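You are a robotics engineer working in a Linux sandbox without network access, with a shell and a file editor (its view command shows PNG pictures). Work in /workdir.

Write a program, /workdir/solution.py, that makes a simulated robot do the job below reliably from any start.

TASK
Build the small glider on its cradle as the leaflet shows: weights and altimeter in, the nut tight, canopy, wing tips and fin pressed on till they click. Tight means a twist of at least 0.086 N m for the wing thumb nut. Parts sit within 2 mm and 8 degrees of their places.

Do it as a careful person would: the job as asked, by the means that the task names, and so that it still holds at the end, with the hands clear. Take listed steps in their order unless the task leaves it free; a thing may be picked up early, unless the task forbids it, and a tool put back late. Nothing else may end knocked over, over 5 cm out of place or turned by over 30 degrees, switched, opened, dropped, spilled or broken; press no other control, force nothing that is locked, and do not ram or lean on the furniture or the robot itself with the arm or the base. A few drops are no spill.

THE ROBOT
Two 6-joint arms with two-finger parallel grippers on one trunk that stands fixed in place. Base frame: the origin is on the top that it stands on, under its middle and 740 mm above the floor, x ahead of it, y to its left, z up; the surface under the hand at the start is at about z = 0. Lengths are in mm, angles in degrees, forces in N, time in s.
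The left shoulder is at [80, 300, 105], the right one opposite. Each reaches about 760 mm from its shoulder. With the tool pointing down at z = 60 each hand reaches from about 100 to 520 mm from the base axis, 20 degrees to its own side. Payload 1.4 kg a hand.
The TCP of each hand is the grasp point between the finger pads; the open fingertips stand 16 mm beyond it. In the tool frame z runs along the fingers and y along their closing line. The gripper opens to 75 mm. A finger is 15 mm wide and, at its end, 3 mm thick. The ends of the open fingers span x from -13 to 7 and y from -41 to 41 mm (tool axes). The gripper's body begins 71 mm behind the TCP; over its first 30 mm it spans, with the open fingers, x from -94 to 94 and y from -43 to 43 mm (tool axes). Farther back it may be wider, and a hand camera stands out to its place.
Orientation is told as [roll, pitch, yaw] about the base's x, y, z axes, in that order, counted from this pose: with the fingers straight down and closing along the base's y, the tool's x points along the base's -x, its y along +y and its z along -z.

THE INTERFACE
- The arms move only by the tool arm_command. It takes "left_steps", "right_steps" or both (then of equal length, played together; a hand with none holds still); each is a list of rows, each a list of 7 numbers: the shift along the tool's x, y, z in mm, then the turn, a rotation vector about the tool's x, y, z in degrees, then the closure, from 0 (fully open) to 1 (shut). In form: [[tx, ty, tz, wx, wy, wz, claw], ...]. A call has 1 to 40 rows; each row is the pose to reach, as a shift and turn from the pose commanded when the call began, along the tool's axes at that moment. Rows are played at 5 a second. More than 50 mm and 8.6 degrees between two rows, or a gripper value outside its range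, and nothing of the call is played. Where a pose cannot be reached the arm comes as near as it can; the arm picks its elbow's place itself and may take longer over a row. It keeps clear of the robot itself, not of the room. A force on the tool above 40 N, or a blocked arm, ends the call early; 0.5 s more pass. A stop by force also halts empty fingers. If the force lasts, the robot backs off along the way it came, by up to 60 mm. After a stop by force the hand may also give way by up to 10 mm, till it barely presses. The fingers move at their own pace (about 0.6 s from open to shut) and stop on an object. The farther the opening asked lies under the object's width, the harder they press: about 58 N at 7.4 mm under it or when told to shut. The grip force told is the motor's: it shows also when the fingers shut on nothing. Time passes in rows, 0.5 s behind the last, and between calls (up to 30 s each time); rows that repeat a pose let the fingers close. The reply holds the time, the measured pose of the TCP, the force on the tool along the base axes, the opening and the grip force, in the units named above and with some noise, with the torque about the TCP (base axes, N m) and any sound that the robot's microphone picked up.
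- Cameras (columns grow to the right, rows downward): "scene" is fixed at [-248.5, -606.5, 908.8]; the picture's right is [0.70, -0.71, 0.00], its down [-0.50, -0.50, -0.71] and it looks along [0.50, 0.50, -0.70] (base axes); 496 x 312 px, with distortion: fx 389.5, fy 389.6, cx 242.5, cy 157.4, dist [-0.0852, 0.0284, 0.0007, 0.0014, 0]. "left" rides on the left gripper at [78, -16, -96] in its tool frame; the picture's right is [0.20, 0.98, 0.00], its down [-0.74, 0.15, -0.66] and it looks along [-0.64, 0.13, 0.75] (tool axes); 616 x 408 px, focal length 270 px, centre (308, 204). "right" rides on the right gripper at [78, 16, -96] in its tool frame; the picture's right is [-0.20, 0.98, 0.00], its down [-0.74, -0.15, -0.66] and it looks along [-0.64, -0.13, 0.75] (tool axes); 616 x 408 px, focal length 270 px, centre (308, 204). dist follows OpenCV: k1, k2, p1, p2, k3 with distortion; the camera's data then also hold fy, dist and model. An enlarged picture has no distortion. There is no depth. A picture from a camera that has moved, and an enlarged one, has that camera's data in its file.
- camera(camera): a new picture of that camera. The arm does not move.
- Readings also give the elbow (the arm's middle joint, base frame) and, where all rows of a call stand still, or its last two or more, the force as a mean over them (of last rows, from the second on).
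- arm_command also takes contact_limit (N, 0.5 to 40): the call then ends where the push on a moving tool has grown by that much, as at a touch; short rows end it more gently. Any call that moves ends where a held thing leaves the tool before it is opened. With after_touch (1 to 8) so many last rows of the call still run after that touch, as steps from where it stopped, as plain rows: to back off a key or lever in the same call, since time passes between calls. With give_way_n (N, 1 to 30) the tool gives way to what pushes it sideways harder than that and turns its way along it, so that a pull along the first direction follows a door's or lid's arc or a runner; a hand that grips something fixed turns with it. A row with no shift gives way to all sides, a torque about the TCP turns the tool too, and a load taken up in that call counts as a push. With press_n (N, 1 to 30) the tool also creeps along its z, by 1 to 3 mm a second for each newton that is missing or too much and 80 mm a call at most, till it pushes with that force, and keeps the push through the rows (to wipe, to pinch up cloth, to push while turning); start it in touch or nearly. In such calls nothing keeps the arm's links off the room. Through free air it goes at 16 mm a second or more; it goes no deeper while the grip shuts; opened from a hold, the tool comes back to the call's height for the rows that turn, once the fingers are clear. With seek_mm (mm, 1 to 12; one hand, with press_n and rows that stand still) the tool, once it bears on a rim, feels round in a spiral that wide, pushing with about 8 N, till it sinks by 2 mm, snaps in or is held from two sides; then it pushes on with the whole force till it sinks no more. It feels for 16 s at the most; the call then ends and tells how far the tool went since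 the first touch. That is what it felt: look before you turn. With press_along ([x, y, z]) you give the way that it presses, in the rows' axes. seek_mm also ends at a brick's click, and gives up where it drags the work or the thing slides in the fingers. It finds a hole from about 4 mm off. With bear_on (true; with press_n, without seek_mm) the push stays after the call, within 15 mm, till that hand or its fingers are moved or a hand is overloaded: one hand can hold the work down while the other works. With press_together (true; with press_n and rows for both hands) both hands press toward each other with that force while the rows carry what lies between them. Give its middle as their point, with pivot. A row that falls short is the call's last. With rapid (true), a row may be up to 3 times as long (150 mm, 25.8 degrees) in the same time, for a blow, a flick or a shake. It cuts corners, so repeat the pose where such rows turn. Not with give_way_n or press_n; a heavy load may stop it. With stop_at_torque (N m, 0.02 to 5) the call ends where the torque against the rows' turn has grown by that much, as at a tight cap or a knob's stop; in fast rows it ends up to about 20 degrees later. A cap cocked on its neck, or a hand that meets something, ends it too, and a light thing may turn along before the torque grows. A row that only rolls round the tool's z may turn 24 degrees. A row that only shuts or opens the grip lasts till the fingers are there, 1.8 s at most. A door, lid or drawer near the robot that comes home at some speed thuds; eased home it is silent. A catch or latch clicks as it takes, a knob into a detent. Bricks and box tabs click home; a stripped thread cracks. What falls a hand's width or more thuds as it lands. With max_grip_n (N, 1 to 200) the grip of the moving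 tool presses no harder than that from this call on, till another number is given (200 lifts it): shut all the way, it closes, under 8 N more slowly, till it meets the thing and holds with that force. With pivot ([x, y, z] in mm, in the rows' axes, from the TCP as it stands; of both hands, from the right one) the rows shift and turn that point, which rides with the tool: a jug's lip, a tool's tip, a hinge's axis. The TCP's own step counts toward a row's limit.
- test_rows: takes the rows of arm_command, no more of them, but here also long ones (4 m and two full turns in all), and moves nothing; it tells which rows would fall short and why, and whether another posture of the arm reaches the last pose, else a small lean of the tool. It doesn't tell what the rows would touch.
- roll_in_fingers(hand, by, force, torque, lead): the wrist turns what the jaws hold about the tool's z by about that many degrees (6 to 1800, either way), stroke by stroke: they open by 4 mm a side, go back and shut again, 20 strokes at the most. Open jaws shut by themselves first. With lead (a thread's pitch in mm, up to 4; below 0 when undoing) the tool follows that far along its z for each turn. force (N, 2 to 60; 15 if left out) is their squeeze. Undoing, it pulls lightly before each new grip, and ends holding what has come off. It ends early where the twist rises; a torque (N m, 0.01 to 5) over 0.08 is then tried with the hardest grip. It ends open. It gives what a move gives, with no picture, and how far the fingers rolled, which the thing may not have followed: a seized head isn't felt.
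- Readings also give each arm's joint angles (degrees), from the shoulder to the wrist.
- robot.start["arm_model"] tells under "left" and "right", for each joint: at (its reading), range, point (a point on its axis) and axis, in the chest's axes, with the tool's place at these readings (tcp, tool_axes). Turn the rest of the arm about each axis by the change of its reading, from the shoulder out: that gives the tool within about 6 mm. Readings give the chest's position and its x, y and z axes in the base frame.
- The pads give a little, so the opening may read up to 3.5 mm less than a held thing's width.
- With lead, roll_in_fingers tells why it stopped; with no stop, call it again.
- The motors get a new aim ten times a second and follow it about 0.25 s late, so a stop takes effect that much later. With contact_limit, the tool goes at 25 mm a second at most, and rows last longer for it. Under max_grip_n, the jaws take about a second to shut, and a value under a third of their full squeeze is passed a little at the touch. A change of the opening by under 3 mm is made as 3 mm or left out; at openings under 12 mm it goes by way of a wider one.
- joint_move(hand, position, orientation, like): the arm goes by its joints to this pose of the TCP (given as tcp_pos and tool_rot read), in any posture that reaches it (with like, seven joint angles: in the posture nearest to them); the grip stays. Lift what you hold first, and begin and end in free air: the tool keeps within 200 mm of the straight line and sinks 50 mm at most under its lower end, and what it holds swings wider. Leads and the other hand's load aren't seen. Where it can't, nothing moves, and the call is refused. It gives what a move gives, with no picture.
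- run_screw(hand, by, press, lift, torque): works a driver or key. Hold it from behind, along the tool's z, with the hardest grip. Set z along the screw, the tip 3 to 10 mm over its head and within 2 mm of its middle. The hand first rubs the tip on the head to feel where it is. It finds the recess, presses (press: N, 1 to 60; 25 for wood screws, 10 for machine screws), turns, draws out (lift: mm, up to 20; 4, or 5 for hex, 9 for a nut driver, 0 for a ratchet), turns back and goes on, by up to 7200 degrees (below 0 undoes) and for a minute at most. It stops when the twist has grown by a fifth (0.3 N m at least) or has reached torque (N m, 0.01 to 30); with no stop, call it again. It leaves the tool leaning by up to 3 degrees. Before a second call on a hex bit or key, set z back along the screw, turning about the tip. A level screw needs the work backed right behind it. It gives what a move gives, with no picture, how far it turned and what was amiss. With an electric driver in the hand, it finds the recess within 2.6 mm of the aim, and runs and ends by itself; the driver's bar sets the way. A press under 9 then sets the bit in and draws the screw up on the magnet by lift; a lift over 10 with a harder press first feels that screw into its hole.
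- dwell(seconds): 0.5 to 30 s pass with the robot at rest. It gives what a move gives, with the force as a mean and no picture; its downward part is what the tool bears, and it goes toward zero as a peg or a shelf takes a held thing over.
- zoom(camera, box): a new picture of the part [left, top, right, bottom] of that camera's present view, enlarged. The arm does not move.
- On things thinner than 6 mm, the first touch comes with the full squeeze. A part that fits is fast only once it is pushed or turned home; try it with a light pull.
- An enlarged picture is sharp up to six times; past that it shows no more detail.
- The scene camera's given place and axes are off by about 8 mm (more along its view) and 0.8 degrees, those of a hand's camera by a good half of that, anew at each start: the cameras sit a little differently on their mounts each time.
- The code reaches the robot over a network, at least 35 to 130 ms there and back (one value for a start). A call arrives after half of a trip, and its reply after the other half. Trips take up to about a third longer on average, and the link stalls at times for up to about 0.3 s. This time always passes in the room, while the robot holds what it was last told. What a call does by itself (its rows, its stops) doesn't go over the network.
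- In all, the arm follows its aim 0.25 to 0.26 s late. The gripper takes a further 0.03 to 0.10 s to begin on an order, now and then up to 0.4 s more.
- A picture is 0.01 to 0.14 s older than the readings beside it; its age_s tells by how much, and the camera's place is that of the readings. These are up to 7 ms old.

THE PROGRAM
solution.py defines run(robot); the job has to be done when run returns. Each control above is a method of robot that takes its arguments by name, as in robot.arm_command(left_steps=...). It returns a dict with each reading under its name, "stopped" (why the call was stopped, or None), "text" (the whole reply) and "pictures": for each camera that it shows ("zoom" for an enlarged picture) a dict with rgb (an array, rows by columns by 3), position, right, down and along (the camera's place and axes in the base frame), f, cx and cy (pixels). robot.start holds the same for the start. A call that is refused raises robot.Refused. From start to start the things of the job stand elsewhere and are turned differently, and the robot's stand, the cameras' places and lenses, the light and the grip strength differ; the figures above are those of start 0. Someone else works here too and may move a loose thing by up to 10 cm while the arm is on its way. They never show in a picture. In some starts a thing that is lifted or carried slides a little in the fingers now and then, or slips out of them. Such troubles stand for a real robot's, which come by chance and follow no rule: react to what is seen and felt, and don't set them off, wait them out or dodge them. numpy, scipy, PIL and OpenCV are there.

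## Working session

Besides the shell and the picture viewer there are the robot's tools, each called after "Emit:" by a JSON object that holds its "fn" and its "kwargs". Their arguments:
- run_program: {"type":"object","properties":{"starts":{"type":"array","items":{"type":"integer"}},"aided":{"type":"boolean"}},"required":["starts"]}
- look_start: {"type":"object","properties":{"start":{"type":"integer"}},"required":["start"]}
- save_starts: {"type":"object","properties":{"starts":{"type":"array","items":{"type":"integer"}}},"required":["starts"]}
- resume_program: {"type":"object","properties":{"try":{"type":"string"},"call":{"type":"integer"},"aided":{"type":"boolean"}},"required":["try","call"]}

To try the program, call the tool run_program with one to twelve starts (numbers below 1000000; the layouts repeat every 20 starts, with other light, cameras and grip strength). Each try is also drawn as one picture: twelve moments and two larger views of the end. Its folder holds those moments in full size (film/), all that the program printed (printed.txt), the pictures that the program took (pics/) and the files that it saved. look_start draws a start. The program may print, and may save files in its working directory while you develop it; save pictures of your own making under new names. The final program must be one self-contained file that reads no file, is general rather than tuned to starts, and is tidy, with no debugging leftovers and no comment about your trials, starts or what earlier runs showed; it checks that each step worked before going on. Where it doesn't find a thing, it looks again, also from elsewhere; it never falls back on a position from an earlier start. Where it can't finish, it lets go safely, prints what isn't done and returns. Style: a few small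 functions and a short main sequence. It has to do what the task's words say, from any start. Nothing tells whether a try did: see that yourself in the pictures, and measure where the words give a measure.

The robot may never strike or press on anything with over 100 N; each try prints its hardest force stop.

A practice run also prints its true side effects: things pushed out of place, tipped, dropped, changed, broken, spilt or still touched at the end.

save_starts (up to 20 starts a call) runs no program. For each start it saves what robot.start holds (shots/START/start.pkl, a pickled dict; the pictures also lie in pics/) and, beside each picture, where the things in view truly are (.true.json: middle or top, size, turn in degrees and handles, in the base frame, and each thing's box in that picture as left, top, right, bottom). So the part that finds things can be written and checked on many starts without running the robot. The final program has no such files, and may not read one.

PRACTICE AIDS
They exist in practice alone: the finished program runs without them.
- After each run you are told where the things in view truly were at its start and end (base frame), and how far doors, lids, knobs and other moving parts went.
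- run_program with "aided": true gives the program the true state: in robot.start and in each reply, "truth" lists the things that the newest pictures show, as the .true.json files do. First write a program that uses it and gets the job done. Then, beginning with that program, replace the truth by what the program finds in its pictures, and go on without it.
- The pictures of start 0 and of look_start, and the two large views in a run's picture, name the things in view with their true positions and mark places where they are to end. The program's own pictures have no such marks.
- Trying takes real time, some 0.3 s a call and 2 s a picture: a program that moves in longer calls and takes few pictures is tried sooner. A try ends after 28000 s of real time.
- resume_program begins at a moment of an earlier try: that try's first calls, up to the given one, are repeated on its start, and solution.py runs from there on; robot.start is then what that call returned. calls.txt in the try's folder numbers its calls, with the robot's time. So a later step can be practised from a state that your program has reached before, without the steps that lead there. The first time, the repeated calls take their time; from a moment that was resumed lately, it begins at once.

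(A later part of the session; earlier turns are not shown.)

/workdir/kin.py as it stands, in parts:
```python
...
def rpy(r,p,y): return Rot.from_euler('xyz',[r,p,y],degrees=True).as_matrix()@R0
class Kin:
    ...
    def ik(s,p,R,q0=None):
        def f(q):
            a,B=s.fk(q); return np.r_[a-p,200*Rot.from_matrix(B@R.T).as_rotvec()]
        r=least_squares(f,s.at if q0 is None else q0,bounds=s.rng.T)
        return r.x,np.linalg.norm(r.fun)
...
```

View /workdir/pics/a.png

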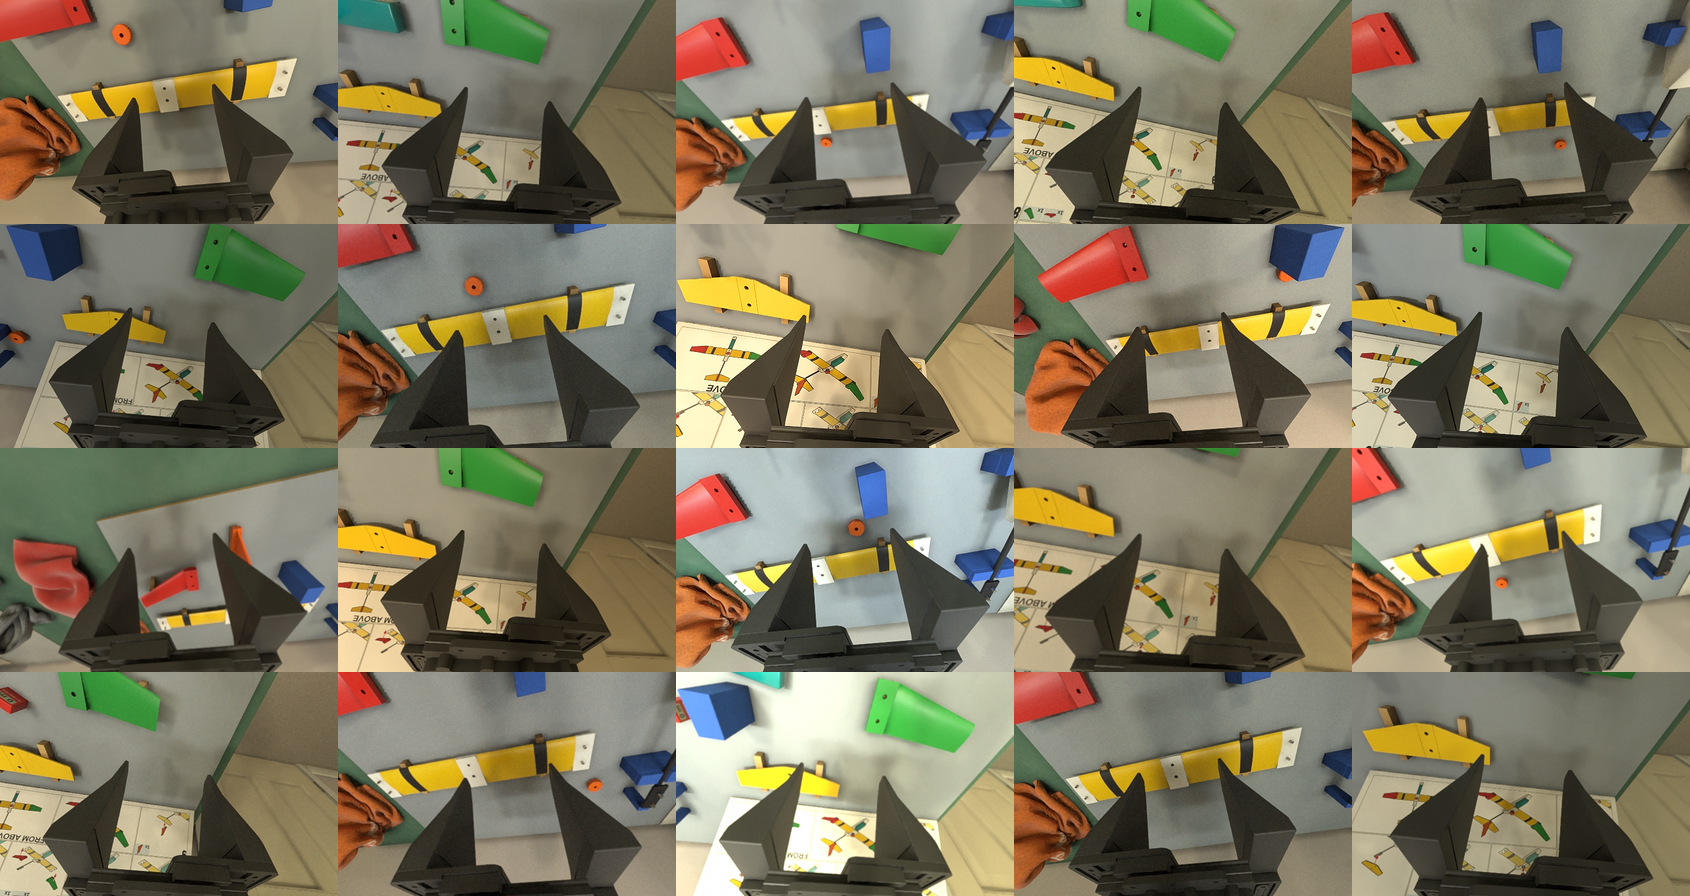

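```bash
cd /workdir; cat > dev.py <<'E'
import numpy as np, pickle
from kin import *
class Dev:
    def __init__(s,robot):
        s.r=robot; s.k={h:Kin(robot.start,h) for h in ('left','right')}; s.last=robot.start; s.log=[]
    def jm(s,h,p,o):
        q,e=s.k[h].ik(np.array(p,float),rpy(*o))
        if e>1: print('unreach',h,p,o,e,q.round()); return False
        try: s.last=s.r.joint_move(hand=h,position=list(map(float,p)),orientation=list(map(float,o)))
        except s.r.Refused as e: print('refused',h,p,o,e); return False
        if s.last['stopped']: print('STOP',h,p,o,s.last['stopped'])
        return True
    def views(s,h,name,targets):
        r=s.r.camera(camera=h); pic=r['pictures'][h]; v=dict(name=name,hand=h,read={k:x for k,x in s.last.items() if k!='pictures'},pics=[pic],names=['wide'])
        for n,P,w in targets:
            d=np.array(P)-pic['position']; z=d@pic['along']
            u=pic['cx']+pic['f']*(d@pic['right'])/z; vv=pic['cy']+pic['f']*(d@pic['down'])/z
            H,W=pic['rgb'].shape[:2]
            hw=w/2*pic['f']/z; hh=hw*H/W
            u=np.clip(u,hw,W-hw); vv=np.clip(vv,hh,H-hh)
            try: v['pics'].append(s.r.zoom(camera=h,box=[int(x) for x in (u-hw,vv-hh,u+hw,vv+hh)])['pictures']['zoom']); v['names'].append(n)
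            except s.r.Refused as e: print(n,e)
        s.log.append(v); pickle.dump(s.log,open('views.pkl','wb'))
    def look(s,h,name,P,yaw,pitch,z,targets,ang=22):
        R=rpy(0,pitch,yaw); sg=-1 if h=='left' else 1
        c=R@np.array([78,16*sg,-96.]); al=R@np.array([-.64,-.13*sg,.75]); dn=R@np.array([-.74,-.15*sg,-.66])
        d=al*np.cos(np.radians(ang))-dn*np.sin(np.radians(ang))
        t=(P[2]-(z+c[2]))/d[2]
        p=np.array(P)-t*d-c
        if s.jm(h,p,[0,pitch,yaw]):
            s.r.dwell(seconds=0.5); s.views(h,name,targets); print(name,p.round(),round(t))
E
cat > solution.py <<'E'
import sys,os
sys.path.insert(0,'/workdir')
from dev import *
def run(robot):
    print(os.getcwd())
    D=Dev(robot)
    T={t['name']:np.array(t['centre']) for t in robot.start['truth']}
    F=T['white fuselage']*[1,1,0]
    bay=('bay',F+[-105,0,65],150); mid=('mid',F+[-15,0,80],140); tail=('tail',F+[150,0,70],140)
    def o(n,w,d=(0,0,0)): return (n.split()[-1] if 'tip' not in n else n.split()[0],T[n]+d,w)
    D.jm('left',[300,350,150],[0,0,0])
    h='right'
    for yaw,pitch,z in ((90,0,125),(90,-35,130),(45,10,120),(10,0,130),(120,-20,130)):
        D.look(h,f'bay{yaw}_{pitch}',bay[1],yaw,pitch,z,[bay,mid,o('black wing washer',70)])
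    for yaw,pitch,z in ((90,0,125),(80,-35,130),(20,0,130)):
        D.look(h,f'mid{yaw}_{pitch}',mid[1],yaw,pitch,z,[bay,mid,tail])
    for yaw,pitch,z in ((70,-25,130),(20,-25,135),(45,-40,130)):
        D.look(h,f'tail{yaw}_{pitch}',tail[1],yaw,pitch,z,[mid,tail])
    w=[o('yellow wing',130),o('yellow wing',130,(0,165,0)),o('yellow wing',130,(0,-165,0))]
    for yaw,pitch,z in ((0,0,110),(90,0,100),(-90,0,100),(0,-30,120)):
        D.look(h,f'wing{yaw}_{pitch}',w[0][1],yaw,pitch,z,w+[o('wing thumb nut',70)])
    for yaw,pitch,z in ((0,0,110),(-60,0,110),(-20,-30,130)):
        D.look(h,f'red{yaw}_{pitch}',T['red wing tip'],yaw,pitch,z,[o('red wing tip',170),o('orange fin',150)])
    for yaw,pitch,z in ((-90,0,130),(90,0,130),(0,10,130)):
        D.look(h,f'fin{yaw}_{pitch}',T['orange fin'],yaw,pitch,z,[o('orange fin',150),o('wing thumb nut',70),o('black wing washer',70)])
    D.jm('right',[300,-350,150],[0,0,0])
    h='left'
    for yaw,pitch,z in ((-90,0,125),(-90,-35,130),(-30,0,125)):
        D.look(h,f'Lbay{yaw}_{pitch}',bay[1],yaw,pitch,z,[bay,mid,o('altimeter',80)])
    for yaw,pitch,z in ((-60,-30,130),(-30,-40,130)):
        D.look(h,f'Ltail{yaw}_{pitch}',tail[1],yaw,pitch,z,[mid,tail])
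    for yaw,pitch,z in ((0,0,110),(-80,0,110),(0,-25,120)):
        D.look(h,f'tp{yaw}_{pitch}',T['tailplane'],yaw,pitch,z,[o('tailplane',220),o('tailplane',110)])
    for yaw,pitch,z in ((0,0,110),(60,0,110),(-80,0,110)):
        D.look(h,f'green{yaw}_{pitch}',T['green wing tip'],yaw,pitch,z,[o('green wing tip',170)])
    for yaw,pitch,z in ((0,0,110),(-90,0,110),(-90,-35,110),(-20,-30,110)):
        D.look(h,f'can{yaw}_{pitch}',T['teal canopy'],yaw,pitch,z,[o('teal canopy',140),o('altimeter',80)])
    D.look(h,'wt',[143,218,6],-90,0,100,[('weight',[143,218,6],70)])
    # fingers
    D.jm('left',[300,250,140],[0,0,0])
    for c in (0,0.5,0.8,1):
        D.last=robot.arm_command(left_steps=[[0,0,0,0,0,0,c]]*3,right_steps=[[0,0,0,0,0,0,c]]*3)
        for h in ('left','right'):
            p=np.array(D.last[h+'_tcp_pos']); D.views(h,f'fing{c}{h}',[('f',p,130)])
    D.last=robot.arm_command(left_steps=[[0,0,0,0,0,0,0.4]]*3,right_steps=[[0,0,0,0,0,0,0]]*3)
    D.jm('left',[300,90,140],[0,0,0])
    for yl in (0,90,-90):
        D.jm('left',[300,90,140],[0,0,yl-30 if yl>0 else yl])
        D.jm('right',[300,-120,170],[0,-50,90]); D.views('right',f'other{yl}',[('f',[300,90,170],260),('f',[300,90,140],110)])
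    D.jm('left',[300,300,140],[0,0,0])
    D.jm('right',[300,-100,140],[0,0,45])
    for k,d in enumerate([[0,0,0],[1,0,0],[1,0,0],[1,0,0],[1,0,0],[1,0,0],[1,0,0],[-1,0,0],[-1,0,0],[-1,0,0],[-1,0,0],[-1,0,0],[-1,0,0],[-1,0,0],[0,1,0],[0,1,0],[0,1,0],[0,1,0],[0,1,0],[0,1,0],[0,-2,0],[0,-2,0],[0,-2,0],[0,-2,0],[0,0,2],[0,0,2],[0,0,2],[0,0,2],[0,0,-2],[0,0,-2],[0,0,-2],[0,0,-2],[0,0,0],[0,0,0]]):
        r=robot.arm_command(right_steps=[d+[0,0,0,0]]); print(d,r['clock'],r['right_tcp_pos'],r['right_tool_rot'],r['right_force'],r['right_joint angles'])
E
```

```text
(no output)
```

Emit:
{"fn": "run_program", "kwargs": {"starts": [6], "aided": true}}

```text
start 6: the program ran to its end; ended at 126 s after 239 calls; force stops 0; side effects: none; picture: runs/006_start6/film.png
truly, at the start (base frame, mm): brass nose weight middle [143.0, 218.0, 6.0], turned -90.0 degrees; altimeter middle [317.0, 83.0, 22.0], turned 116.0 degrees; yellow wing middle [443.0, -315.0, 29.0], turned -90.0 degrees; black wing washer middle [228.0, -160.0, 22.0], turned -90.0 degrees; tailplane middle [423.0, 170.0, 25.0], turned -90.0 degrees; teal canopy middle [278.0, 188.0, 20.0], turned 78.0 degrees; wing thumb nut middle [380.0, -332.0, 16.0], turned 148.0 degrees; green wing tip middle [298.0, 322.0, 38.0], turned -90.0 degrees; red wing tip middle [298.0, -437.0, 38.0], turned -90.0 degrees; orange fin middle [231.0, -320.0, 53.0], turned -90.0 degrees; small glider leaflet middle [589.0, 265.0, 142.0], turned -90.0 degrees; white fuselage middle [363.0, -50.0, 65.0], turned -90.0 degrees; glider rigging board middle [423.0, -20.0, 37.0], turned -90.0 degrees; orange t-shirt middle [522.0, -640.0, 35.0], its own corners (two of the hem, then the upper outer ends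) [[441.0, -635.0, 2.0], [517.0, -617.0, 1.0], [538.0, -738.0, 1.0], [461.0, -567.0, 3.0]], the middle of its top edge [614.0, -693.0, 2.0], 17% lying open; red terry cloth middle [277.0, -647.0, 20.0], its own corners [[267.0, -621.0, 3.0], [381.0, -622.0, 3.0], [390.0, -650.0, 3.0], [195.0, -580.0, 3.0]], 26% lying open
truly, at the end (base frame, mm): brass nose weight middle [143.0, 218.0, 6.0], turned -90.0 degrees; brass nose weight middle [185.0, 36.0, 22.0], turned 98.0 degrees; altimeter middle [317.0, 83.0, 22.0], turned 116.0 degrees; yellow wing middle [443.0, -315.0, 29.0], turned -90.0 degrees; black wing washer middle [228.0, -160.0, 22.0], turned -90.0 degrees; tailplane middle [423.0, 170.0, 25.0], turned -90.0 degrees; teal canopy middle [278.0, 188.0, 20.0], turned 78.0 degrees; green wing tip middle [298.0, 322.0, 38.0], turned -90.0 degrees; red wing tip middle [298.0, -437.0, 38.0], turned -90.0 degrees; white fuselage middle [363.0, -50.0, 65.0], turned -90.0 degrees; glider rigging board middle [423.0, -20.0, 37.0], turned -90.0 degrees; small glider leaflet middle [589.0, 265.0, 142.0], turned -90.0 degrees
[40.2, 18.2, 0.0, 80.1, 81.7, 89.6, -4.8]
[-1, 0, 0] 110.6 [299.7, -100.9, 140.0] [0.3, -0.3, 45.0] [-2.1, -1.3, -1.3] [40.2, 18.4, 0.0, 79.6, 81.7, 89.6, -4.8]
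[0, 1, 0] 111.3 [299.6, -100.4, 139.6] [0.3, -0.2, 45.0] [-1.6, -0.9, -1.7] [40.3, 18.5, 0.0, 79.6, 81.7, 89.6, -4.7]
[0, 1, 0] 112.1 [299.0, -99.9, 140.0] [0.3, -0.2, 45.1] [-0.8, -1.9, -1.2] [40.4, 18.5, 0.0, 79.6, 81.7, 89.6, -4.6]
[0, 1, 0] 112.9 [298.7, -99.1, 139.8] [0.3, -0.2, 45.1] [-0.6, -1.9, -1.6] [40.5, 18.5, 0.0, 79.5, 81.7, 89.6, -4.5]
[0, 1, 0] 113.6 [297.9, -98.3, 140.0] [0.3, -0.2, 45.1] [-1.2, -1.4, -1.0] [40.7, 18.5, 0.0, 79.5, 81.7, 89.6, -4.3]
[0, 1, 0] 114.4 [297.6, -97.4, 139.9] [0.3, -0.3, 45.1] [-0.7, -0.7, -0.5] [40.9, 18.6, 0.0, 79.5, 81.7, 89.6, -4.2]
[0, 1, 0] 115.2 [296.2, -95.7, 139.9] [0.3, -0.3, 45.1] [-0.4, -1.1, -0.7] [41.2, 18.6, 0.0, 79.5, 81.7, 89.6, -3.9]
[0, -2, 0] 115.9 [296.6, -96.2, 140.2] [0.3, -0.3, 45.0] [-2.0, -1.9, -1.6] [41.1, 18.6, 0.0, 79.4, 81.8, 89.6, -4.0]
[0, -2, 0] 116.7 [297.4, -96.8, 140.3] [0.3, -0.3, 44.9] [0.2, -0.3, -0.1] [41.0, 18.6, 0.0, 79.4, 81.8, 89.6, -4.0]
[0, -2, 0] 117.5 [297.8, -97.3, 140.4] [0.3, -0.3, 44.9] [-1.2, -0.8, 0.2] [40.9, 18.6, 0.0, 79.4, 81.8, 89.6, -4.0]
[0, -2, 0] 118.2 [299.2, -99.1, 140.4] [0.3, -0.3, 44.9] [-0.8, 0.5, -0.1] [40.5, 18.5, 0.0, 79.4, 81.8, 89.7, -4.4]
[0, 0, 2] 119.0 [299.5, -98.8, 140.3] [0.3, -0.4, 44.9] [0.3, 1.4, 0.6] [40.5, 18.5, 0.0, 79.4, 81.6, 89.7, -4.4]
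[0, 0, 2] 119.8 [299.5, -98.8, 140.0] [0.3, -0.4, 44.9] [-0.3, 0.6, 0.8] [40.5, 18.6, 0.0, 79.5, 81.6, 89.7, -4.4]
[0, 0, 2] 120.5 [299.3, -100.0, 136.8] [0.3, -0.1, 44.9] [-1.5, -0.1, -0.2] [40.3, 18.6, 0.0, 80.2, 81.1, 89.7, -4.5]
[0, 0, 2] 121.3 [299.9, -99.7, 136.1] [0.3, -0.3, 44.9] [-0.4, 0.6, 1.5] [40.3, 18.6, 0.0, 80.3, 80.9, 89.7, -4.5]
[0, 0, -2] 122.1 [299.8, -99.9, 136.2] [0.3, -0.2, 44.9] [0.1, 1.5, 1.1] [40.3, 18.5, 0.0, 80.3, 80.9, 89.7, -4.5]
[0, 0, -2] 122.8 [299.5, -100.2, 136.2] [0.3, -0.1, 44.9] [-1.5, -0.8, -0.4] [40.3, 18.6, 0.0, 80.3, 81.0, 89.7, -4.6]
[0, 0, -2] 123.6 [299.5, -100.0, 136.7] [0.3, -0.1, 44.9] [-1.5, -1.0, -1.7] [40.3, 18.6, 0.0, 80.3, 81.1, 89.7, -4.6]
[0, 0, -2] 124.4 [300.1, -99.4, 139.7] [0.3, -0.4, 44.9] [-1.3, -0.9, -0.7] [40.3, 18.6, 0.0, 79.5, 81.6, 89.7, -4.5]
[0, 0, 0] 125.1 [300.1, -99.3, 139.8] [0.3, -0.4, 44.9] [-1.2, -1.1, -2.0] [40.4, 18.6, 0.0, 79.5, 81.5, 89.7, -4.5]
[0, 0, 0] 125.9 [300.2, -99.3, 139.8] [0.3, -0.4, 44.9] [-1.4, -2.1, -0.9] [40.3, 18.6, 0.0, 79.5, 81.5, 89.7, -4.5]
```

```bash
cd /workdir; head -62 runs/006_start6/printed.txt | cut -c1-150; python3 -c "
import pickle,cv2,numpy as np
V=pickle.load(open('runs/006_start6/views.pkl','rb'))
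ims=[]
for i,v in enumerate(V):
    im=cv2.resize(v['pics'][0]['rgb'][::-1,::-1],(246,163),interpolation=cv2.INTER_AREA).copy()
    cv2.putText(im,f\"{i} {v['name']}\",(2,12),0,0.45,(255,255,255),1); ims.append(im)
while len(ims)%7: ims.append(ims[0]*0)
cv2.imwrite('pics/a.png',np.vstack([np.hstack(ims[i:i+7]) for i in range(0,len(ims),7)])[...,::-1])
"
```

```text
/workdir/runs/006_start6
bay90_0 [263. -24. 125.] 165
bay90_-35 [263. -65. 130.] 167
unreach right [286.97242206 -28.5616687  120.        ] [0, 10, 45] 14.976490056528249 [49. 34. 64. 88. 89.  4.]
bay10_0 [283. -51. 130.] 171
bay120_-20 [261. -44. 130.] 165
unreach right [354.37547339 -19.2960782  125.        ] [0, 0, 90] 3.4956611854211936 [ 48.  39.  52.  88.  90. -42.]
mid80_-35 [356. -46. 130.] 142
unreach right [377.34003879 -45.74253744 130.        ] [0, 0, 20] 9.671289538176325 [37. 40. 49. 88. 90. 17.]
unreach right [519.45207096 -49.28481045 130.        ] [0, -25, 70] 7.840012873340493 [ 26.  60.  14.  86.  73. -41.]
mid -24304 is not a number from 0 to 616
tail20_-25 [513. -56. 135.] 165
mid -1828 is not a number from 0 to 616
tail45_-40 [506. -65. 130.] 161
wing0_0 [ 462. -319.  110.] 188
wing90_0 [ 448. -293.  100.] 177
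wing -23 is not a number from 0 to 616
wing-90_0 [ 438. -337.  100.] 177
wing0_-30 [ 406. -318.  120.] 205
red0_0 [ 320. -442.  110.] 178
fin -4 is not a number from 0 to 616
red-60_0 [ 305. -458.  110.] 178
red-20_-30 [ 261. -426.  130.] 207
fin-90_0 [ 227. -340.  130.] 184
fin90_0 [ 235. -300.  130.] 184
fin0_10 [ 263. -324.  130.] 188
unreach left [263.35158758 -75.67242411 125.        ] [0, 0, -90] 14.441561525088579 [ 64.  44.  45.  88.  90. -26.]
Lbay-90_-35 [263. -35. 130.] 167
unreach left [282.90876525 -58.20160126 125.        ] [0, 0, -30] 12.364772290008375 [55. 43. 46. 88. 90. 26.]
unreach left [516.87278673 -45.06673947 130.        ] [0, -30, -60] 16.286668455044456 [ 35.  61.  14.  73.  78. -21.]
mid 18331 is not a number from 0 to 616
Ltail-30_-40 [503. -38. 130.] 161
tp0_0 [440. 174. 110.] 192
tp-80_0 [430. 154. 110.] 192
tp0_-25 [393. 173. 120.] 207
green0_0 [320. 327. 110.] 178
green60_0 [305. 343. 110.] 178
green-80_0 [306. 301. 110.] 178
can0_0 [294. 191. 110.] 197
can-90_0 [281. 172. 110.] 197
can-90_-35 [281. 237. 110.] 210
can-20_-30 [245. 203. 110.] 204
wt [146. 204. 100.] 202
[0, 0, 0] 100.5 [299.2, -101.1, 141.6] [0.3, -0.5, 45.1] [-2.2, -2.1, -1.2] [40.3, 18.1, 0.0, 79.7, 81.7, 89.6, -4.8]
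[1, 0, 0] 101.3 [299.6, -101.2, 141.4] [0.3, -0.6, 45.0] [0.0, 1.1, 0.1] [40.2, 18.1, 0.0, 79.7, 81.7, 89.6, -4.8]
[1, 0, 0] 102.1 [299.5, -101.1, 141.5] [0.3, -0.6, 45.1] [1.3, 0.5, 1.7] [40.2, 18.1, 0.0, 79.7, 81.7, 89.6, -4.8]
[1, 0, 0] 102.9 [299.2, -102.1, 141.1] [0.3, -0.4, 44.9] [-0.4, 0.8, -0.2] [40.1, 18.1, 0.0, 79.8, 81.7, 89.6, -4.8]
[1, 0, 0] 103.6 [298.6, -101.2, 141.0] [0.3, -0.4, 45.1] [1.2, 0.2, 0.7] [40.3, 18.1, 0.0, 79.8, 81.7, 89.6, -4.8]
[1, 0, 0] 104.4 [298.0, -101.8, 140.4] [0.4, -0.2, 45.1] [1.1, 1.4, 1.1] [40.3, 18.1, 0.0, 80.1, 81.7, 89.6, -4.8]
[1, 0, 0] 105.2 [297.3, -103.1, 139.2] [0.4, 0.2, 45.0] [2.2, 1.3, 1.2] [40.2, 18.0, 0.0, 80.4, 81.8, 89.6, -4.8]
[-1, 0, 0] 105.9 [297.4, -103.1, 139.0] [0.4, 0.2, 45.0] [0.4, 0.7, 0.2] [40.2, 18.1, 0.0, 80.4, 81.7, 89.6, -4.8]
[-1, 0, 0] 106.7 [297.2, -102.8, 139.0] [0.4, 0.2, 45.0] [1.2, 0.9, 0.2] [40.2, 18.1, 0.0, 80.4, 81.7, 89.6, -4.8]
[-1, 0, 0] 107.5 [297.2, -103.0, 139.0] [0.4, 0.2, 45.0] [-0.4, -0.4, 0.2] [40.2, 18.1, 0.0, 80.4, 81.8, 89.6, -4.8]
[-1, 0, 0] 108.2 [297.1, -102.7, 138.9] [0.4, 0.2, 45.1] [-0.7, -1.6, -1.0] [40.3, 18.1, 0.0, 80.4, 81.7, 89.6, -4.8]
[-1, 0, 0] 109.0 [297.0, -102.4, 139.1] [0.4, 0.2, 45.1] [-0.9, -1.3, -1.7] [40.3, 18.1, 0.0, 80.4, 81.7, 89.6, -4.8]
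[-1, 0, 0] 109.8 [297.9, -102.0, 139.9] [0.4, 0.0, 45.1] [-1.2, -2.1, -1.5] [40.2, 18.2, 0.0, 80.1, 81.7, 89.6, -4.8]
[-1, 0, 0] 110.6 [299.7, -100.9, 140.0] [0.3, -0.3, 45.0] [-2.1, -1.3, -1.3] [40.2, 18.4, 0.0, 79.6, 81.7, 89.6, -4.8]
[0, 1, 0] 111.3 [299.6, -100.4, 139.6] [0.3, -0.2, 45.0] [-1.6, -0.9, -1.7] [40.3, 18.5, 0.0, 79.6, 81.7, 89.6, -4.7]
[0, 1, 0] 112.1 [299.0, -99.9, 140.0] [0.3, -0.2, 45.1] [-0.8, -1.9, -1.2] [40.4, 18.5, 0.0, 79.6, 81.7, 89.6, -4.6]
[0, 1, 0] 112.9 [298.7, -99.1, 139.8] [0.3, -0.2, 45.1] [-0.6, -1.9, -1.6] [40.5, 18.5, 0.0, 79.5, 81.7, 89.6, -4.5]
[0, 1, 0] 113.6 [297.9, -98.3, 140.0] [0.3, -0.2, 45.1] [-1.2, -1.4, -1.0] [40.7, 18.5, 0.0, 79.5, 81.7, 89.6, -4.3]
[0, 1, 0] 114.4 [297.6, -97.4, 139.9] [0.3, -0.3, 45.1] [-0.7, -0.7, -0.5] [40.9, 18.6, 0.0, 79.5, 81.7, 89.6, -4.2]
```

View /workdir/pics/a.png

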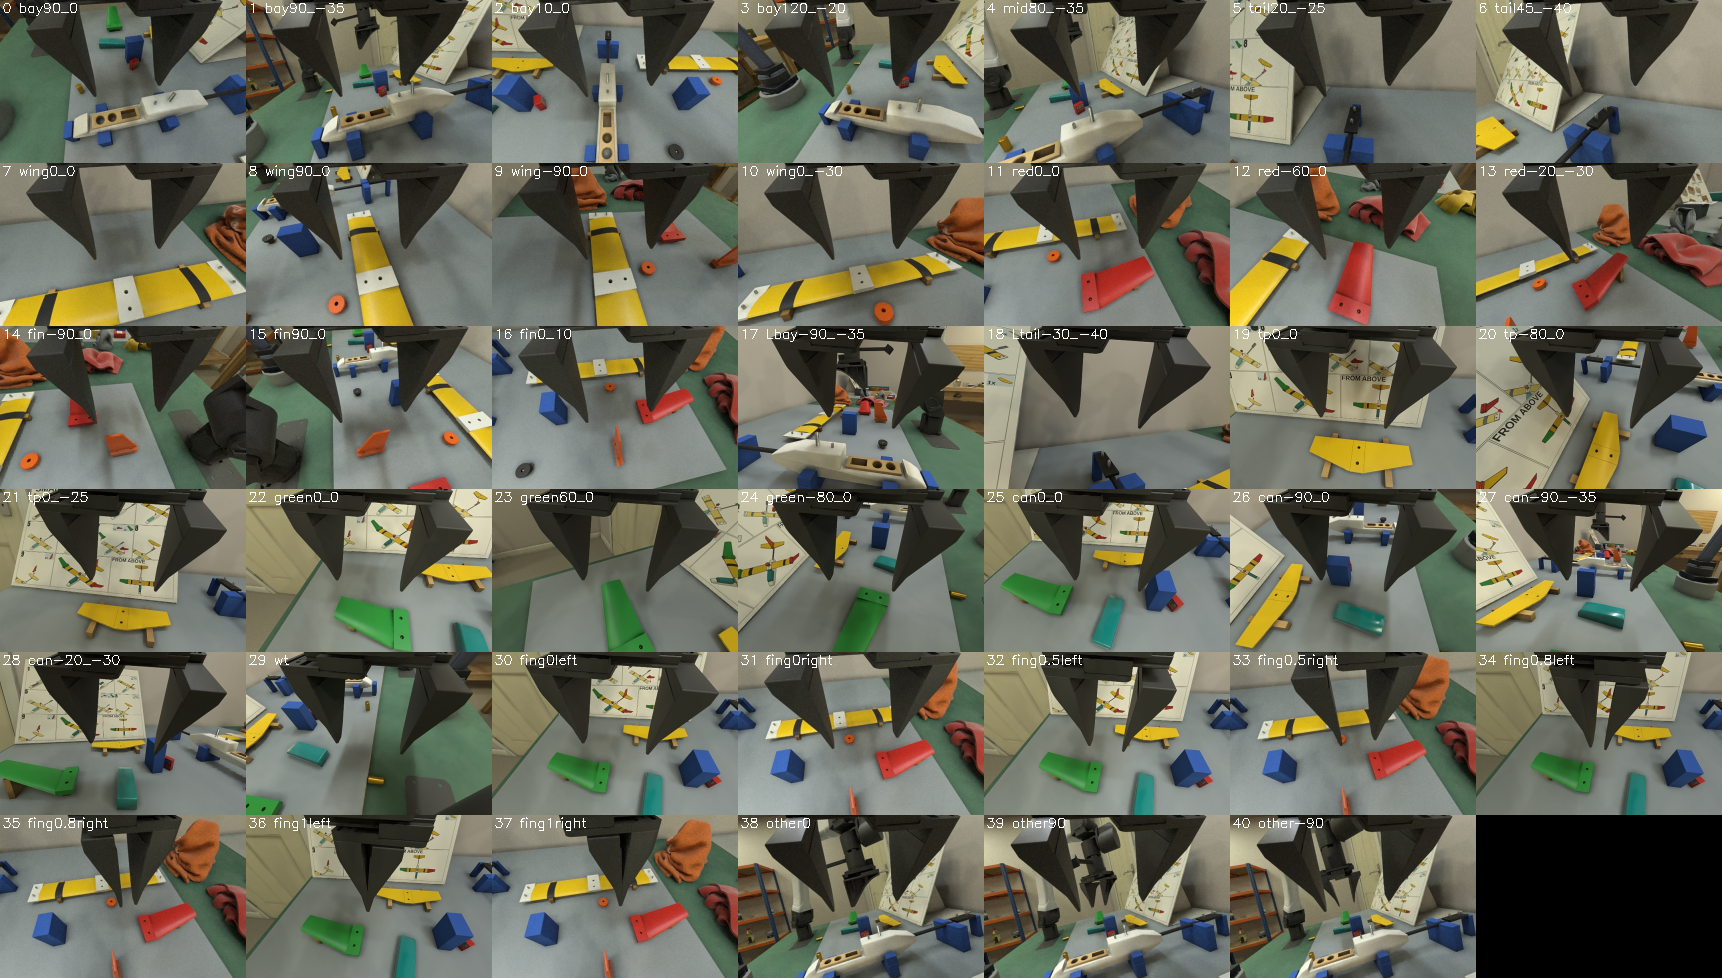

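```bash
cd /workdir; cat > show.py <<'E'
import pickle,cv2,numpy as np,sys
def grid(ims,cols,out='pics/a.png',scale=1):
    ims=[cv2.resize(np.ascontiguousarray(i),None,fx=scale,fy=scale,interpolation=cv2.INTER_AREA if scale<1 else cv2.INTER_CUBIC) for i in ims]
    while len(ims)%cols: ims.append(ims[0]*0)
    cv2.imwrite(out,np.vstack([np.hstack(ims[i:i+cols]) for i in range(0,len(ims),cols)])[...,::-1])
def bright(im,g=0.6): return (255*(im/255.)**g).astype(np.uint8)
if __name__=='__main__':
    V=pickle.load(open('runs/006_start6/views.pkl','rb'))
    ims=[]
    for a in sys.argv[3:]:
        i,j=map(int,a.split('.')); ims.append(bright(V[i]['pics'][j]['rgb'][::-1,::-1],0.7))
    grid(ims,int(sys.argv[1]),scale=float(sys.argv[2]))
E
python3 show.py 3 0.9 38.1 39.1 40.1 38.2 40.2 33.1 27.1 28.1 26.1 17.1 4.2 6.2
```

```text
Traceback (most recent call last):
  File "/workdir/show.py", line 11, in <module>
    i,j=map(int,a.split('.')); ims.append(bright(V[i]['pics'][j]['rgb'][::-1,::-1],0.7))
                                                 ~~~~~~~~~~~~^^^
IndexError: list index out of range
```

View /workdir/pics/a.png

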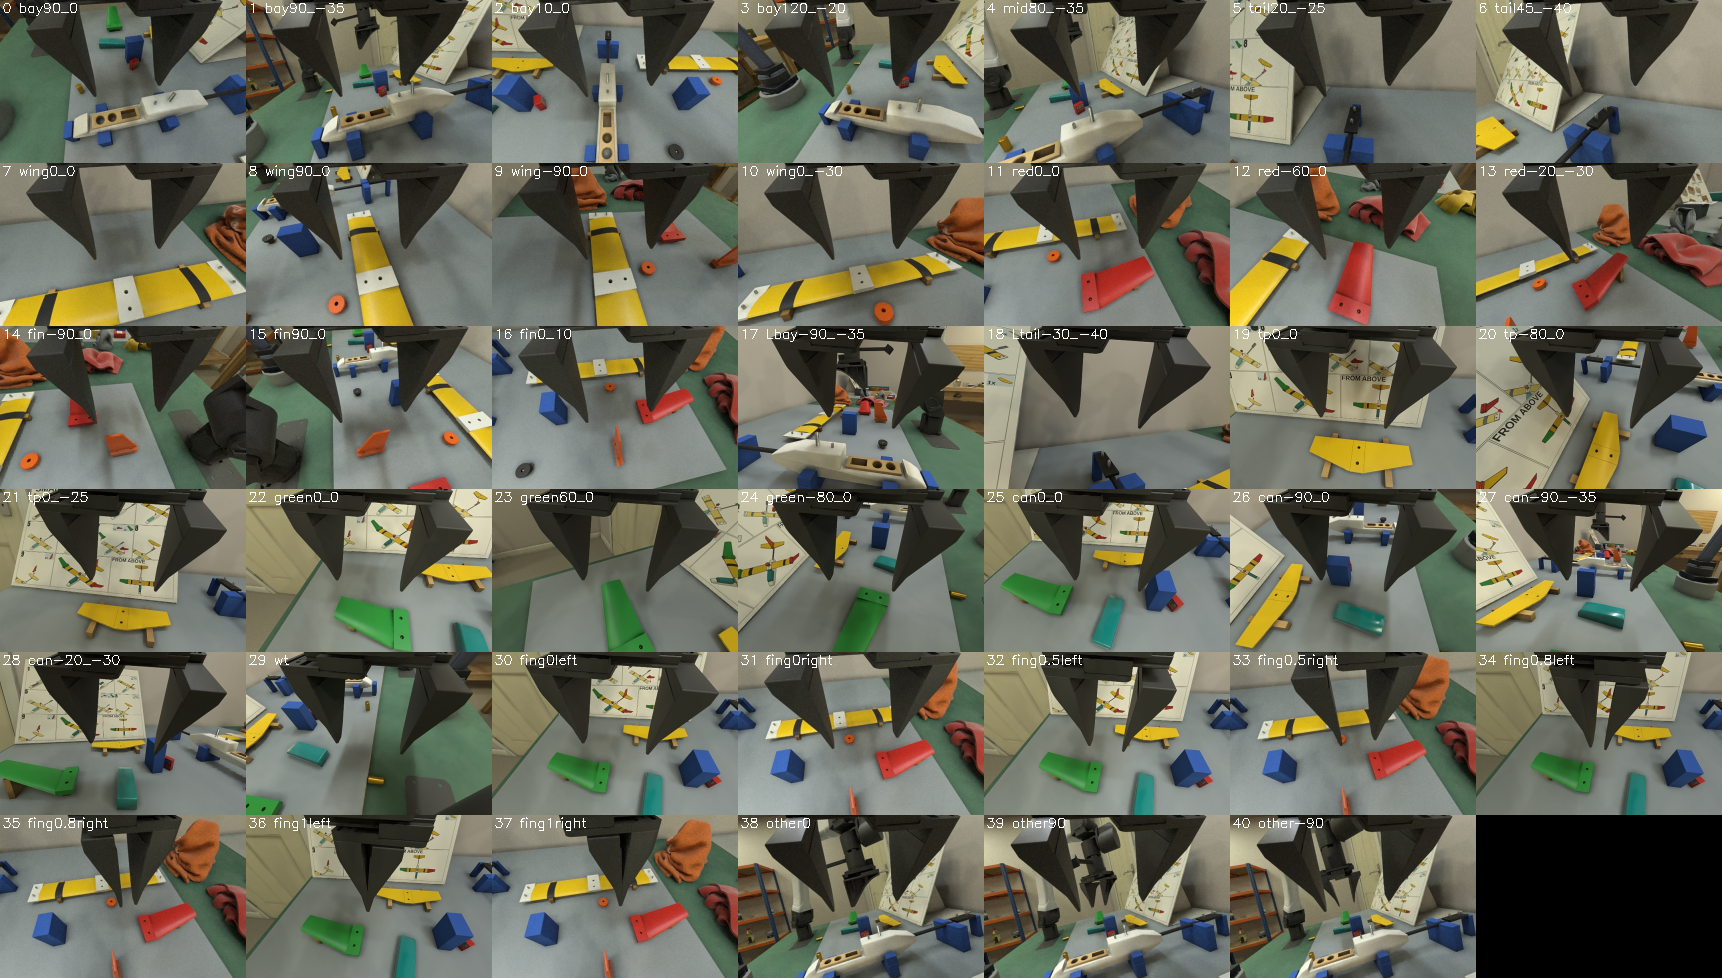

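```bash
cd /workdir; python3 show.py 3 0.9 38.1 39.1 40.1 38.2 40.2 33.1 27.1 28.1 26.1 17.1 4.2 6.1
```

```text
(no output)
```

View /workdir/pics/a.png

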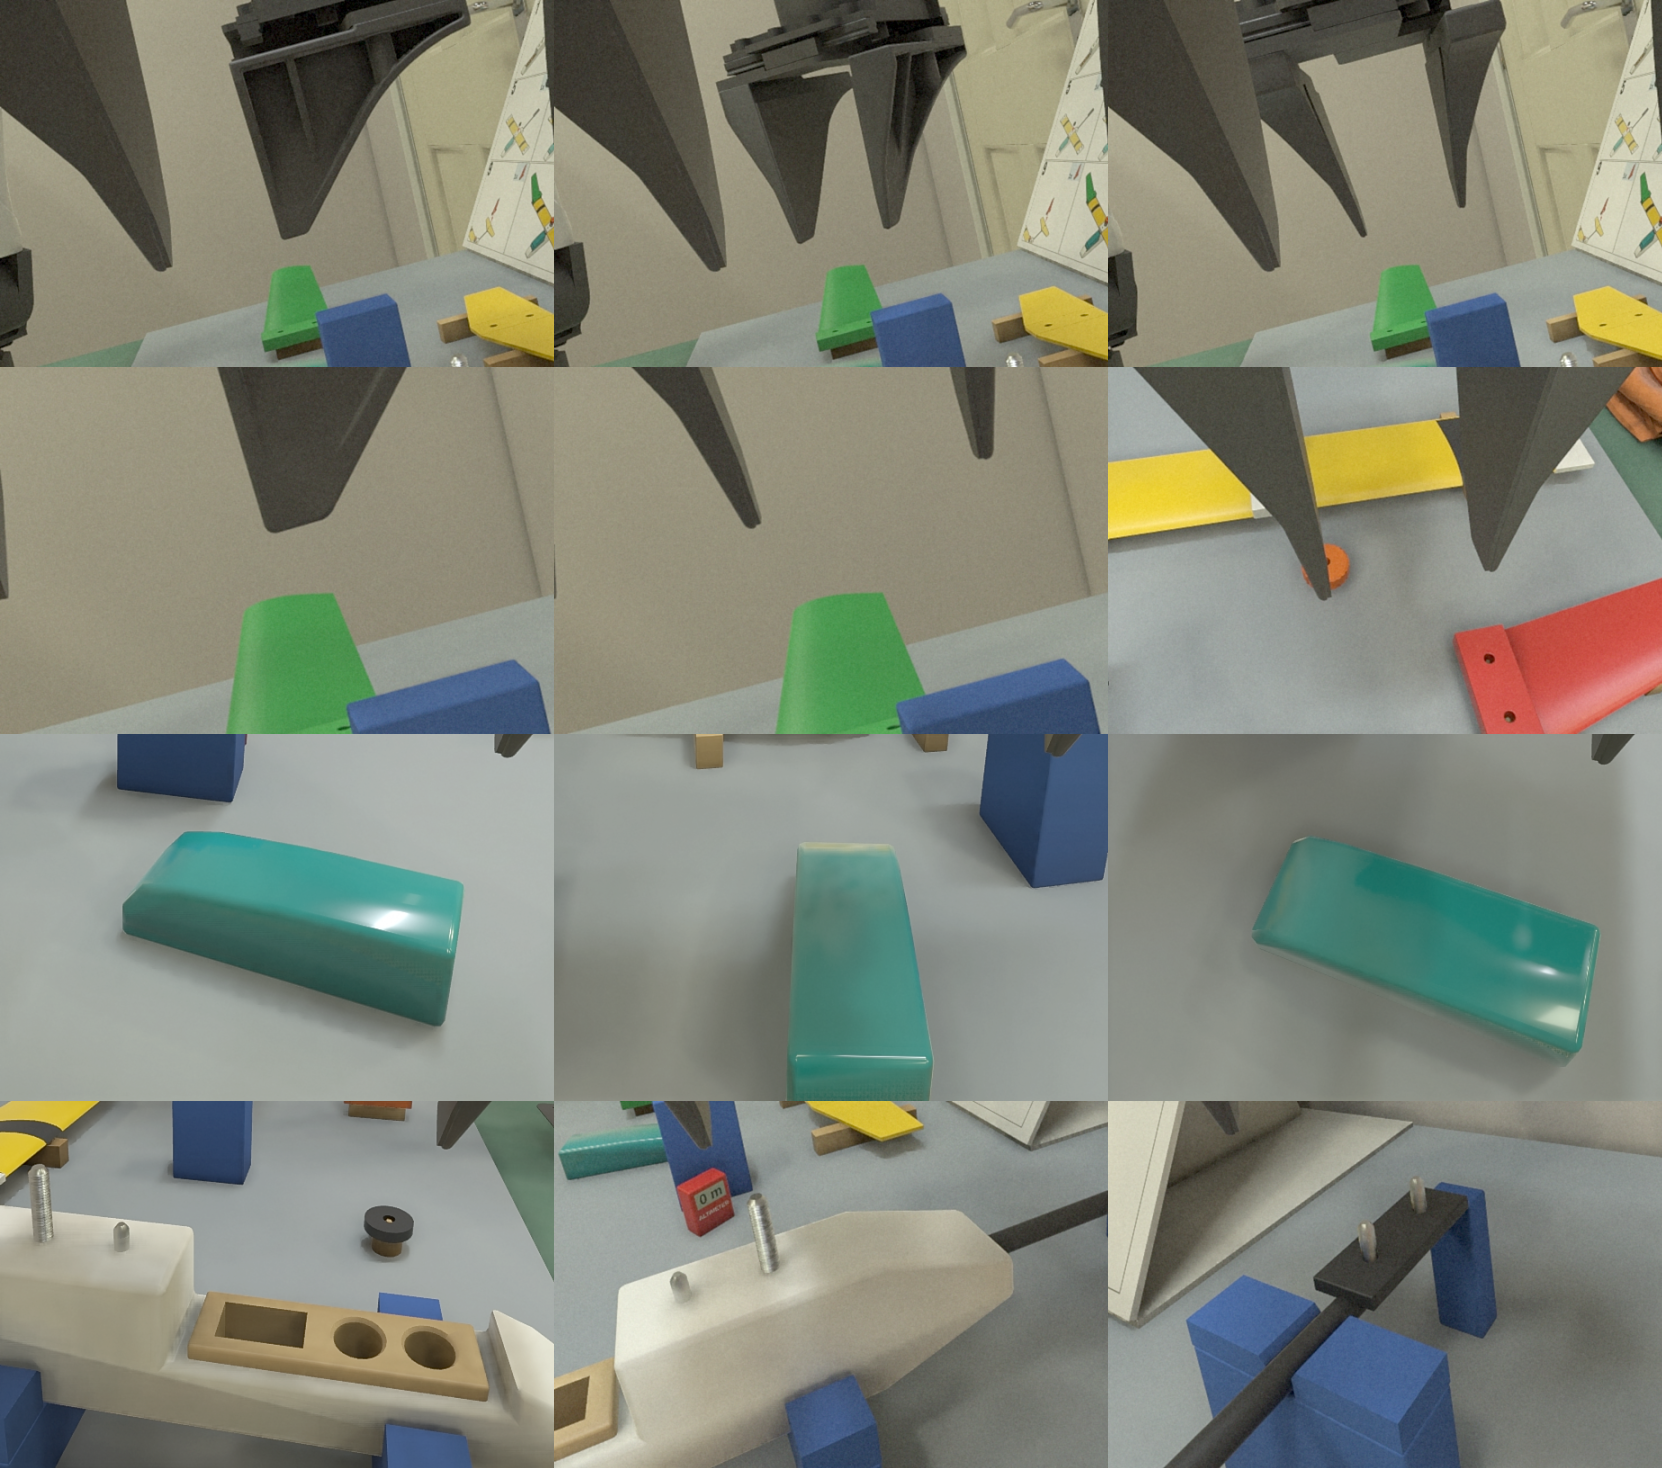

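```bash
cd /workdir; cat > solution.py <<'E'
import sys,os
sys.path.insert(0,'/workdir')
from dev import *
import cv2
def run(robot):
    D=Dev(robot)
    T={t['name']:np.array(t['centre']) for t in robot.start['truth']}
    F=T['white fuselage']*[1,1,0]
    D.jm('left',[120,600,150],[0,0,70]); D.jm('right',[-50,-450,150],[0,0,-100])
    pic=robot.camera(camera='scene')['pictures']['scene']; out={'F':F,'wide':pic}
    for n,P,w in [('nose',[-100,0,50],240),('tail',[100,0,50],240),('all',[0,0,50],560),('wing',[80,-265,25],450),('wingend',[80,-160,25],240),('tp',[60,220,25],240),('green',[-65,372,30],240),('red',[-80,-340,30],300)]:
        d=F+P-pic['position']; z=d@pic['along']
        u,v=cv2.projectPoints(np.array([[d@pic['right'],d@pic['down'],z]]),np.zeros(3),np.zeros(3),np.array([[pic['f'],0,pic['cx']],[0,pic['fy'],pic['cy']],[0,0,1]]),pic['dist'])[0].ravel()
        hw=w/2*pic['f']/z; hh=hw*312/496
        try: out[n]=robot.zoom(camera='scene',box=[int(max(0,x)) for x in (u-hw,v-hh,u+hw,v+hh)])['pictures']['zoom']
        except robot.Refused as e: print(e)
    pickle.dump(out,open('sc.pkl','wb'))
E
```

```text
(no output)
```

Emit:
{"fn": "run_program", "kwargs": {"starts": [4,13], "aided": true}}

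```text
start 4: the program ran to its end; ended at 5 s after 11 calls; force stops 0; side effects: none; picture: runs/007_start4/film.png
truly, at the start (base frame, mm): altimeter middle [418.0, 124.0, 22.0], turned 101.0 degrees; yellow wing middle [493.0, -365.0, 29.0], turned -90.0 degrees; black wing washer middle [278.0, -210.0, 22.0], turned -90.0 degrees; tailplane middle [473.0, 120.0, 25.0], turned -90.0 degrees; teal canopy middle [327.0, 138.0, 20.0], turned -12.0 degrees; wing thumb nut middle [581.0, -235.0, 16.0], turned -4.0 degrees; green wing tip middle [348.0, 272.0, 38.0], turned -90.0 degrees; red wing tip middle [348.0, -487.0, 38.0], turned -90.0 degrees; orange fin middle [281.0, -370.0, 53.0], turned -90.0 degrees; white fuselage middle [413.0, -100.0, 65.0], turned -90.0 degrees; small glider leaflet middle [639.0, 215.0, 142.0], turned -90.0 degrees; glider rigging board middle [473.0, -70.0, 37.0], turned -90.0 degrees; red terry cloth middle [327.0, -697.0, 20.0], its own corners [[317.0, -671.0, 3.0], [431.0, -672.0, 3.0], [440.0, -700.0, 3.0], [245.0, -630.0, 3.0]], 26% lying open; orange t-shirt middle [572.0, -690.0, 35.0], its own corners (two of the hem, then the upper outer ends) [[491.0, -685.0, 2.0], [567.0, -667.0, 1.0], [588.0, -788.0, 1.0], [511.0, -617.0, 3.0]], the middle of its top edge [664.0, -743.0, 2.0], 17% lying open
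truly, at the end (base frame, mm): altimeter middle [418.0, 124.0, 22.0], turned 101.0 degrees; yellow wing middle [493.0, -365.0, 29.0], turned -90.0 degrees; black wing washer middle [278.0, -210.0, 22.0], turned -90.0 degrees; tailplane middle [473.0, 120.0, 25.0], turned -90.0 degrees; teal canopy middle [327.0, 138.0, 20.0], turned -12.0 degrees; wing thumb nut middle [581.0, -235.0, 16.0], turned -4.0 degrees; green wing tip middle [348.0, 272.0, 38.0], turned -90.0 degrees; red wing tip middle [348.0, -487.0, 38.0], turned -90.0 degrees; orange fin middle [281.0, -370.0, 53.0], turned -90.0 degrees; yellow polishing cloth middle [83.0, -849.0, 24.0], its own corners [[163.0, -825.0, 3.0], [142.0, -899.0, 10.0], [102.0, -905.0, 1.0], [57.0, -766.0, 2.0]], 22% lying open

start 13: the program ran to its end; ended at 5 s after 11 calls; force stops 0; side effects: none; picture: runs/007_start13/film.png
truly, at the start (base frame, mm): yellow wing middle [443.0, -365.0, 29.0], turned -90.0 degrees; black wing washer middle [228.0, -210.0, 22.0], turned -90.0 degrees; tailplane middle [423.0, 120.0, 25.0], turned -90.0 degrees; teal canopy middle [220.0, 176.0, 20.0], turned -15.0 degrees; wing thumb nut middle [320.0, -182.0, 16.0], turned 7.0 degrees; green wing tip middle [298.0, 272.0, 38.0], turned -90.0 degrees; red wing tip middle [298.0, -487.0, 38.0], turned -90.0 degrees; orange fin middle [231.0, -370.0, 53.0], turned -90.0 degrees; small glider leaflet middle [589.0, 215.0, 142.0], turned -90.0 degrees; white fuselage middle [363.0, -100.0, 65.0], turned -90.0 degrees; glider rigging board middle [423.0, -70.0, 37.0], turned -90.0 degrees; orange t-shirt middle [522.0, -690.0, 35.0], its own corners (two of the hem, then the upper outer ends) [[441.0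, -685.0, 2.0], [517.0, -667.0, 1.0], [538.0, -788.0, 1.0], [461.0, -617.0, 3.0]], the middle of its top edge [614.0, -743.0, 2.0], 17% lying open; red terry cloth middle [277.0, -697.0, 20.0], its own corners [[267.0, -671.0, 3.0], [381.0, -672.0, 3.0], [390.0, -700.0, 3.0], [195.0, -630.0, 3.0]], 26% lying open
truly, at the end (base frame, mm): altimeter middle [265.0, 18.0, 22.0], turned 61.0 degrees; yellow wing middle [443.0, -365.0, 29.0], turned -90.0 degrees; black wing washer middle [228.0, -210.0, 22.0], turned -90.0 degrees; tailplane middle [423.0, 120.0, 25.0], turned -90.0 degrees; wing thumb nut middle [320.0, -182.0, 16.0], turned 7.0 degrees; green wing tip middle [298.0, 272.0, 38.0], turned -90.0 degrees; red wing tip middle [298.0, -487.0, 38.0], turned -90.0 degrees; orange fin middle [231.0, -370.0, 53.0], turned -90.0 degrees; yellow polishing cloth middle [33.0, -849.0, 24.0], its own corners [[113.0, -825.0, 3.0], [92.0, -899.0, 10.0], [52.0, -905.0, 1.0], [7.0, -766.0, 2.0]], 22% lying open; red terry cloth middle [277.0, -697.0, 20.0], its own corners [[267.0, -671.0, 3.0], [381.0, -672.0, 3.0], [390.0, -700.0, 3.0], [195.0, -630.0, 3.0]], 26% lying open
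```

```bash
cd /workdir; cat > rect.py <<'E'
import pickle,cv2,numpy as np
from show import *
def rect(pic,F,origin,ax,ay,xr,yr,s):
    xs=np.arange(xr[0],xr[1],1/s); ys=np.arange(yr[1],yr[0],-1/s)
    X,Y=np.meshgrid(xs,ys); P=F+np.array(origin)+X[...,None]*np.array(ax)+Y[...,None]*np.array(ay)-pic['position']
    z=P@pic['along']; u=pic['cx']+pic['f']*(P@pic['right'])/z; v=pic['cy']+pic['f']*(P@pic['down'])/z
    im=bright(cv2.remap(pic['rgb'],u.astype('f4'),v.astype('f4'),cv2.INTER_CUBIC),0.7); o=im.copy()
    for x in range(-600,600,20):
        if xr[0]<x<xr[1]: c=int((x-xr[0])*s); cv2.line(o,(c,0),(c,9999),(255,0,255),1); cv2.putText(im,str(x),(c+1,10),0,0.35,(255,255,255));cv2.putText(o,str(x),(c+1,10),0,0.35,(255,255,255))
    for y in range(-600,600,20):
        if yr[0]<y<yr[1]: c=int((yr[1]-y)*s); cv2.line(o,(0,c),(9999,c),(255,0,255),1); cv2.putText(im,str(y),(0,c),0,0.35,(255,255,255));cv2.putText(o,str(y),(0,c),0,0.35,(255,255,255))
    return cv2.addWeighted(im,0.7,o,0.3,0)
if __name__=='__main__':
    A=pickle.load(open('runs/007_start4/sc.pkl','rb'));B=pickle.load(open('runs/007_start13/sc.pkl','rb'))
    X,Y,Z=np.eye(3)
    a=np.hstack([rect(A[n],A['F'],[0,0,60],X,Y,r,(-50,50),3.5) for n,r in (('nose',(-210,0)),('tail',(0,210)))])
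    b=np.hstack([rect(B[n],B['F'],[0,0,0],X,Z,r,(-10,110),3.5) for n,r in (('nose',(-210,0)),('tail',(0,210)))])
    c=rect(A['all'],A['F'],[0,0,74],Y*1,-X,(-210,210),(-20,80),3.5)
    cv2.imwrite('pics/a.png',np.vstack([a,b,c])[...,::-1])
E
python3 rect.py
```

```text
(no output)
```

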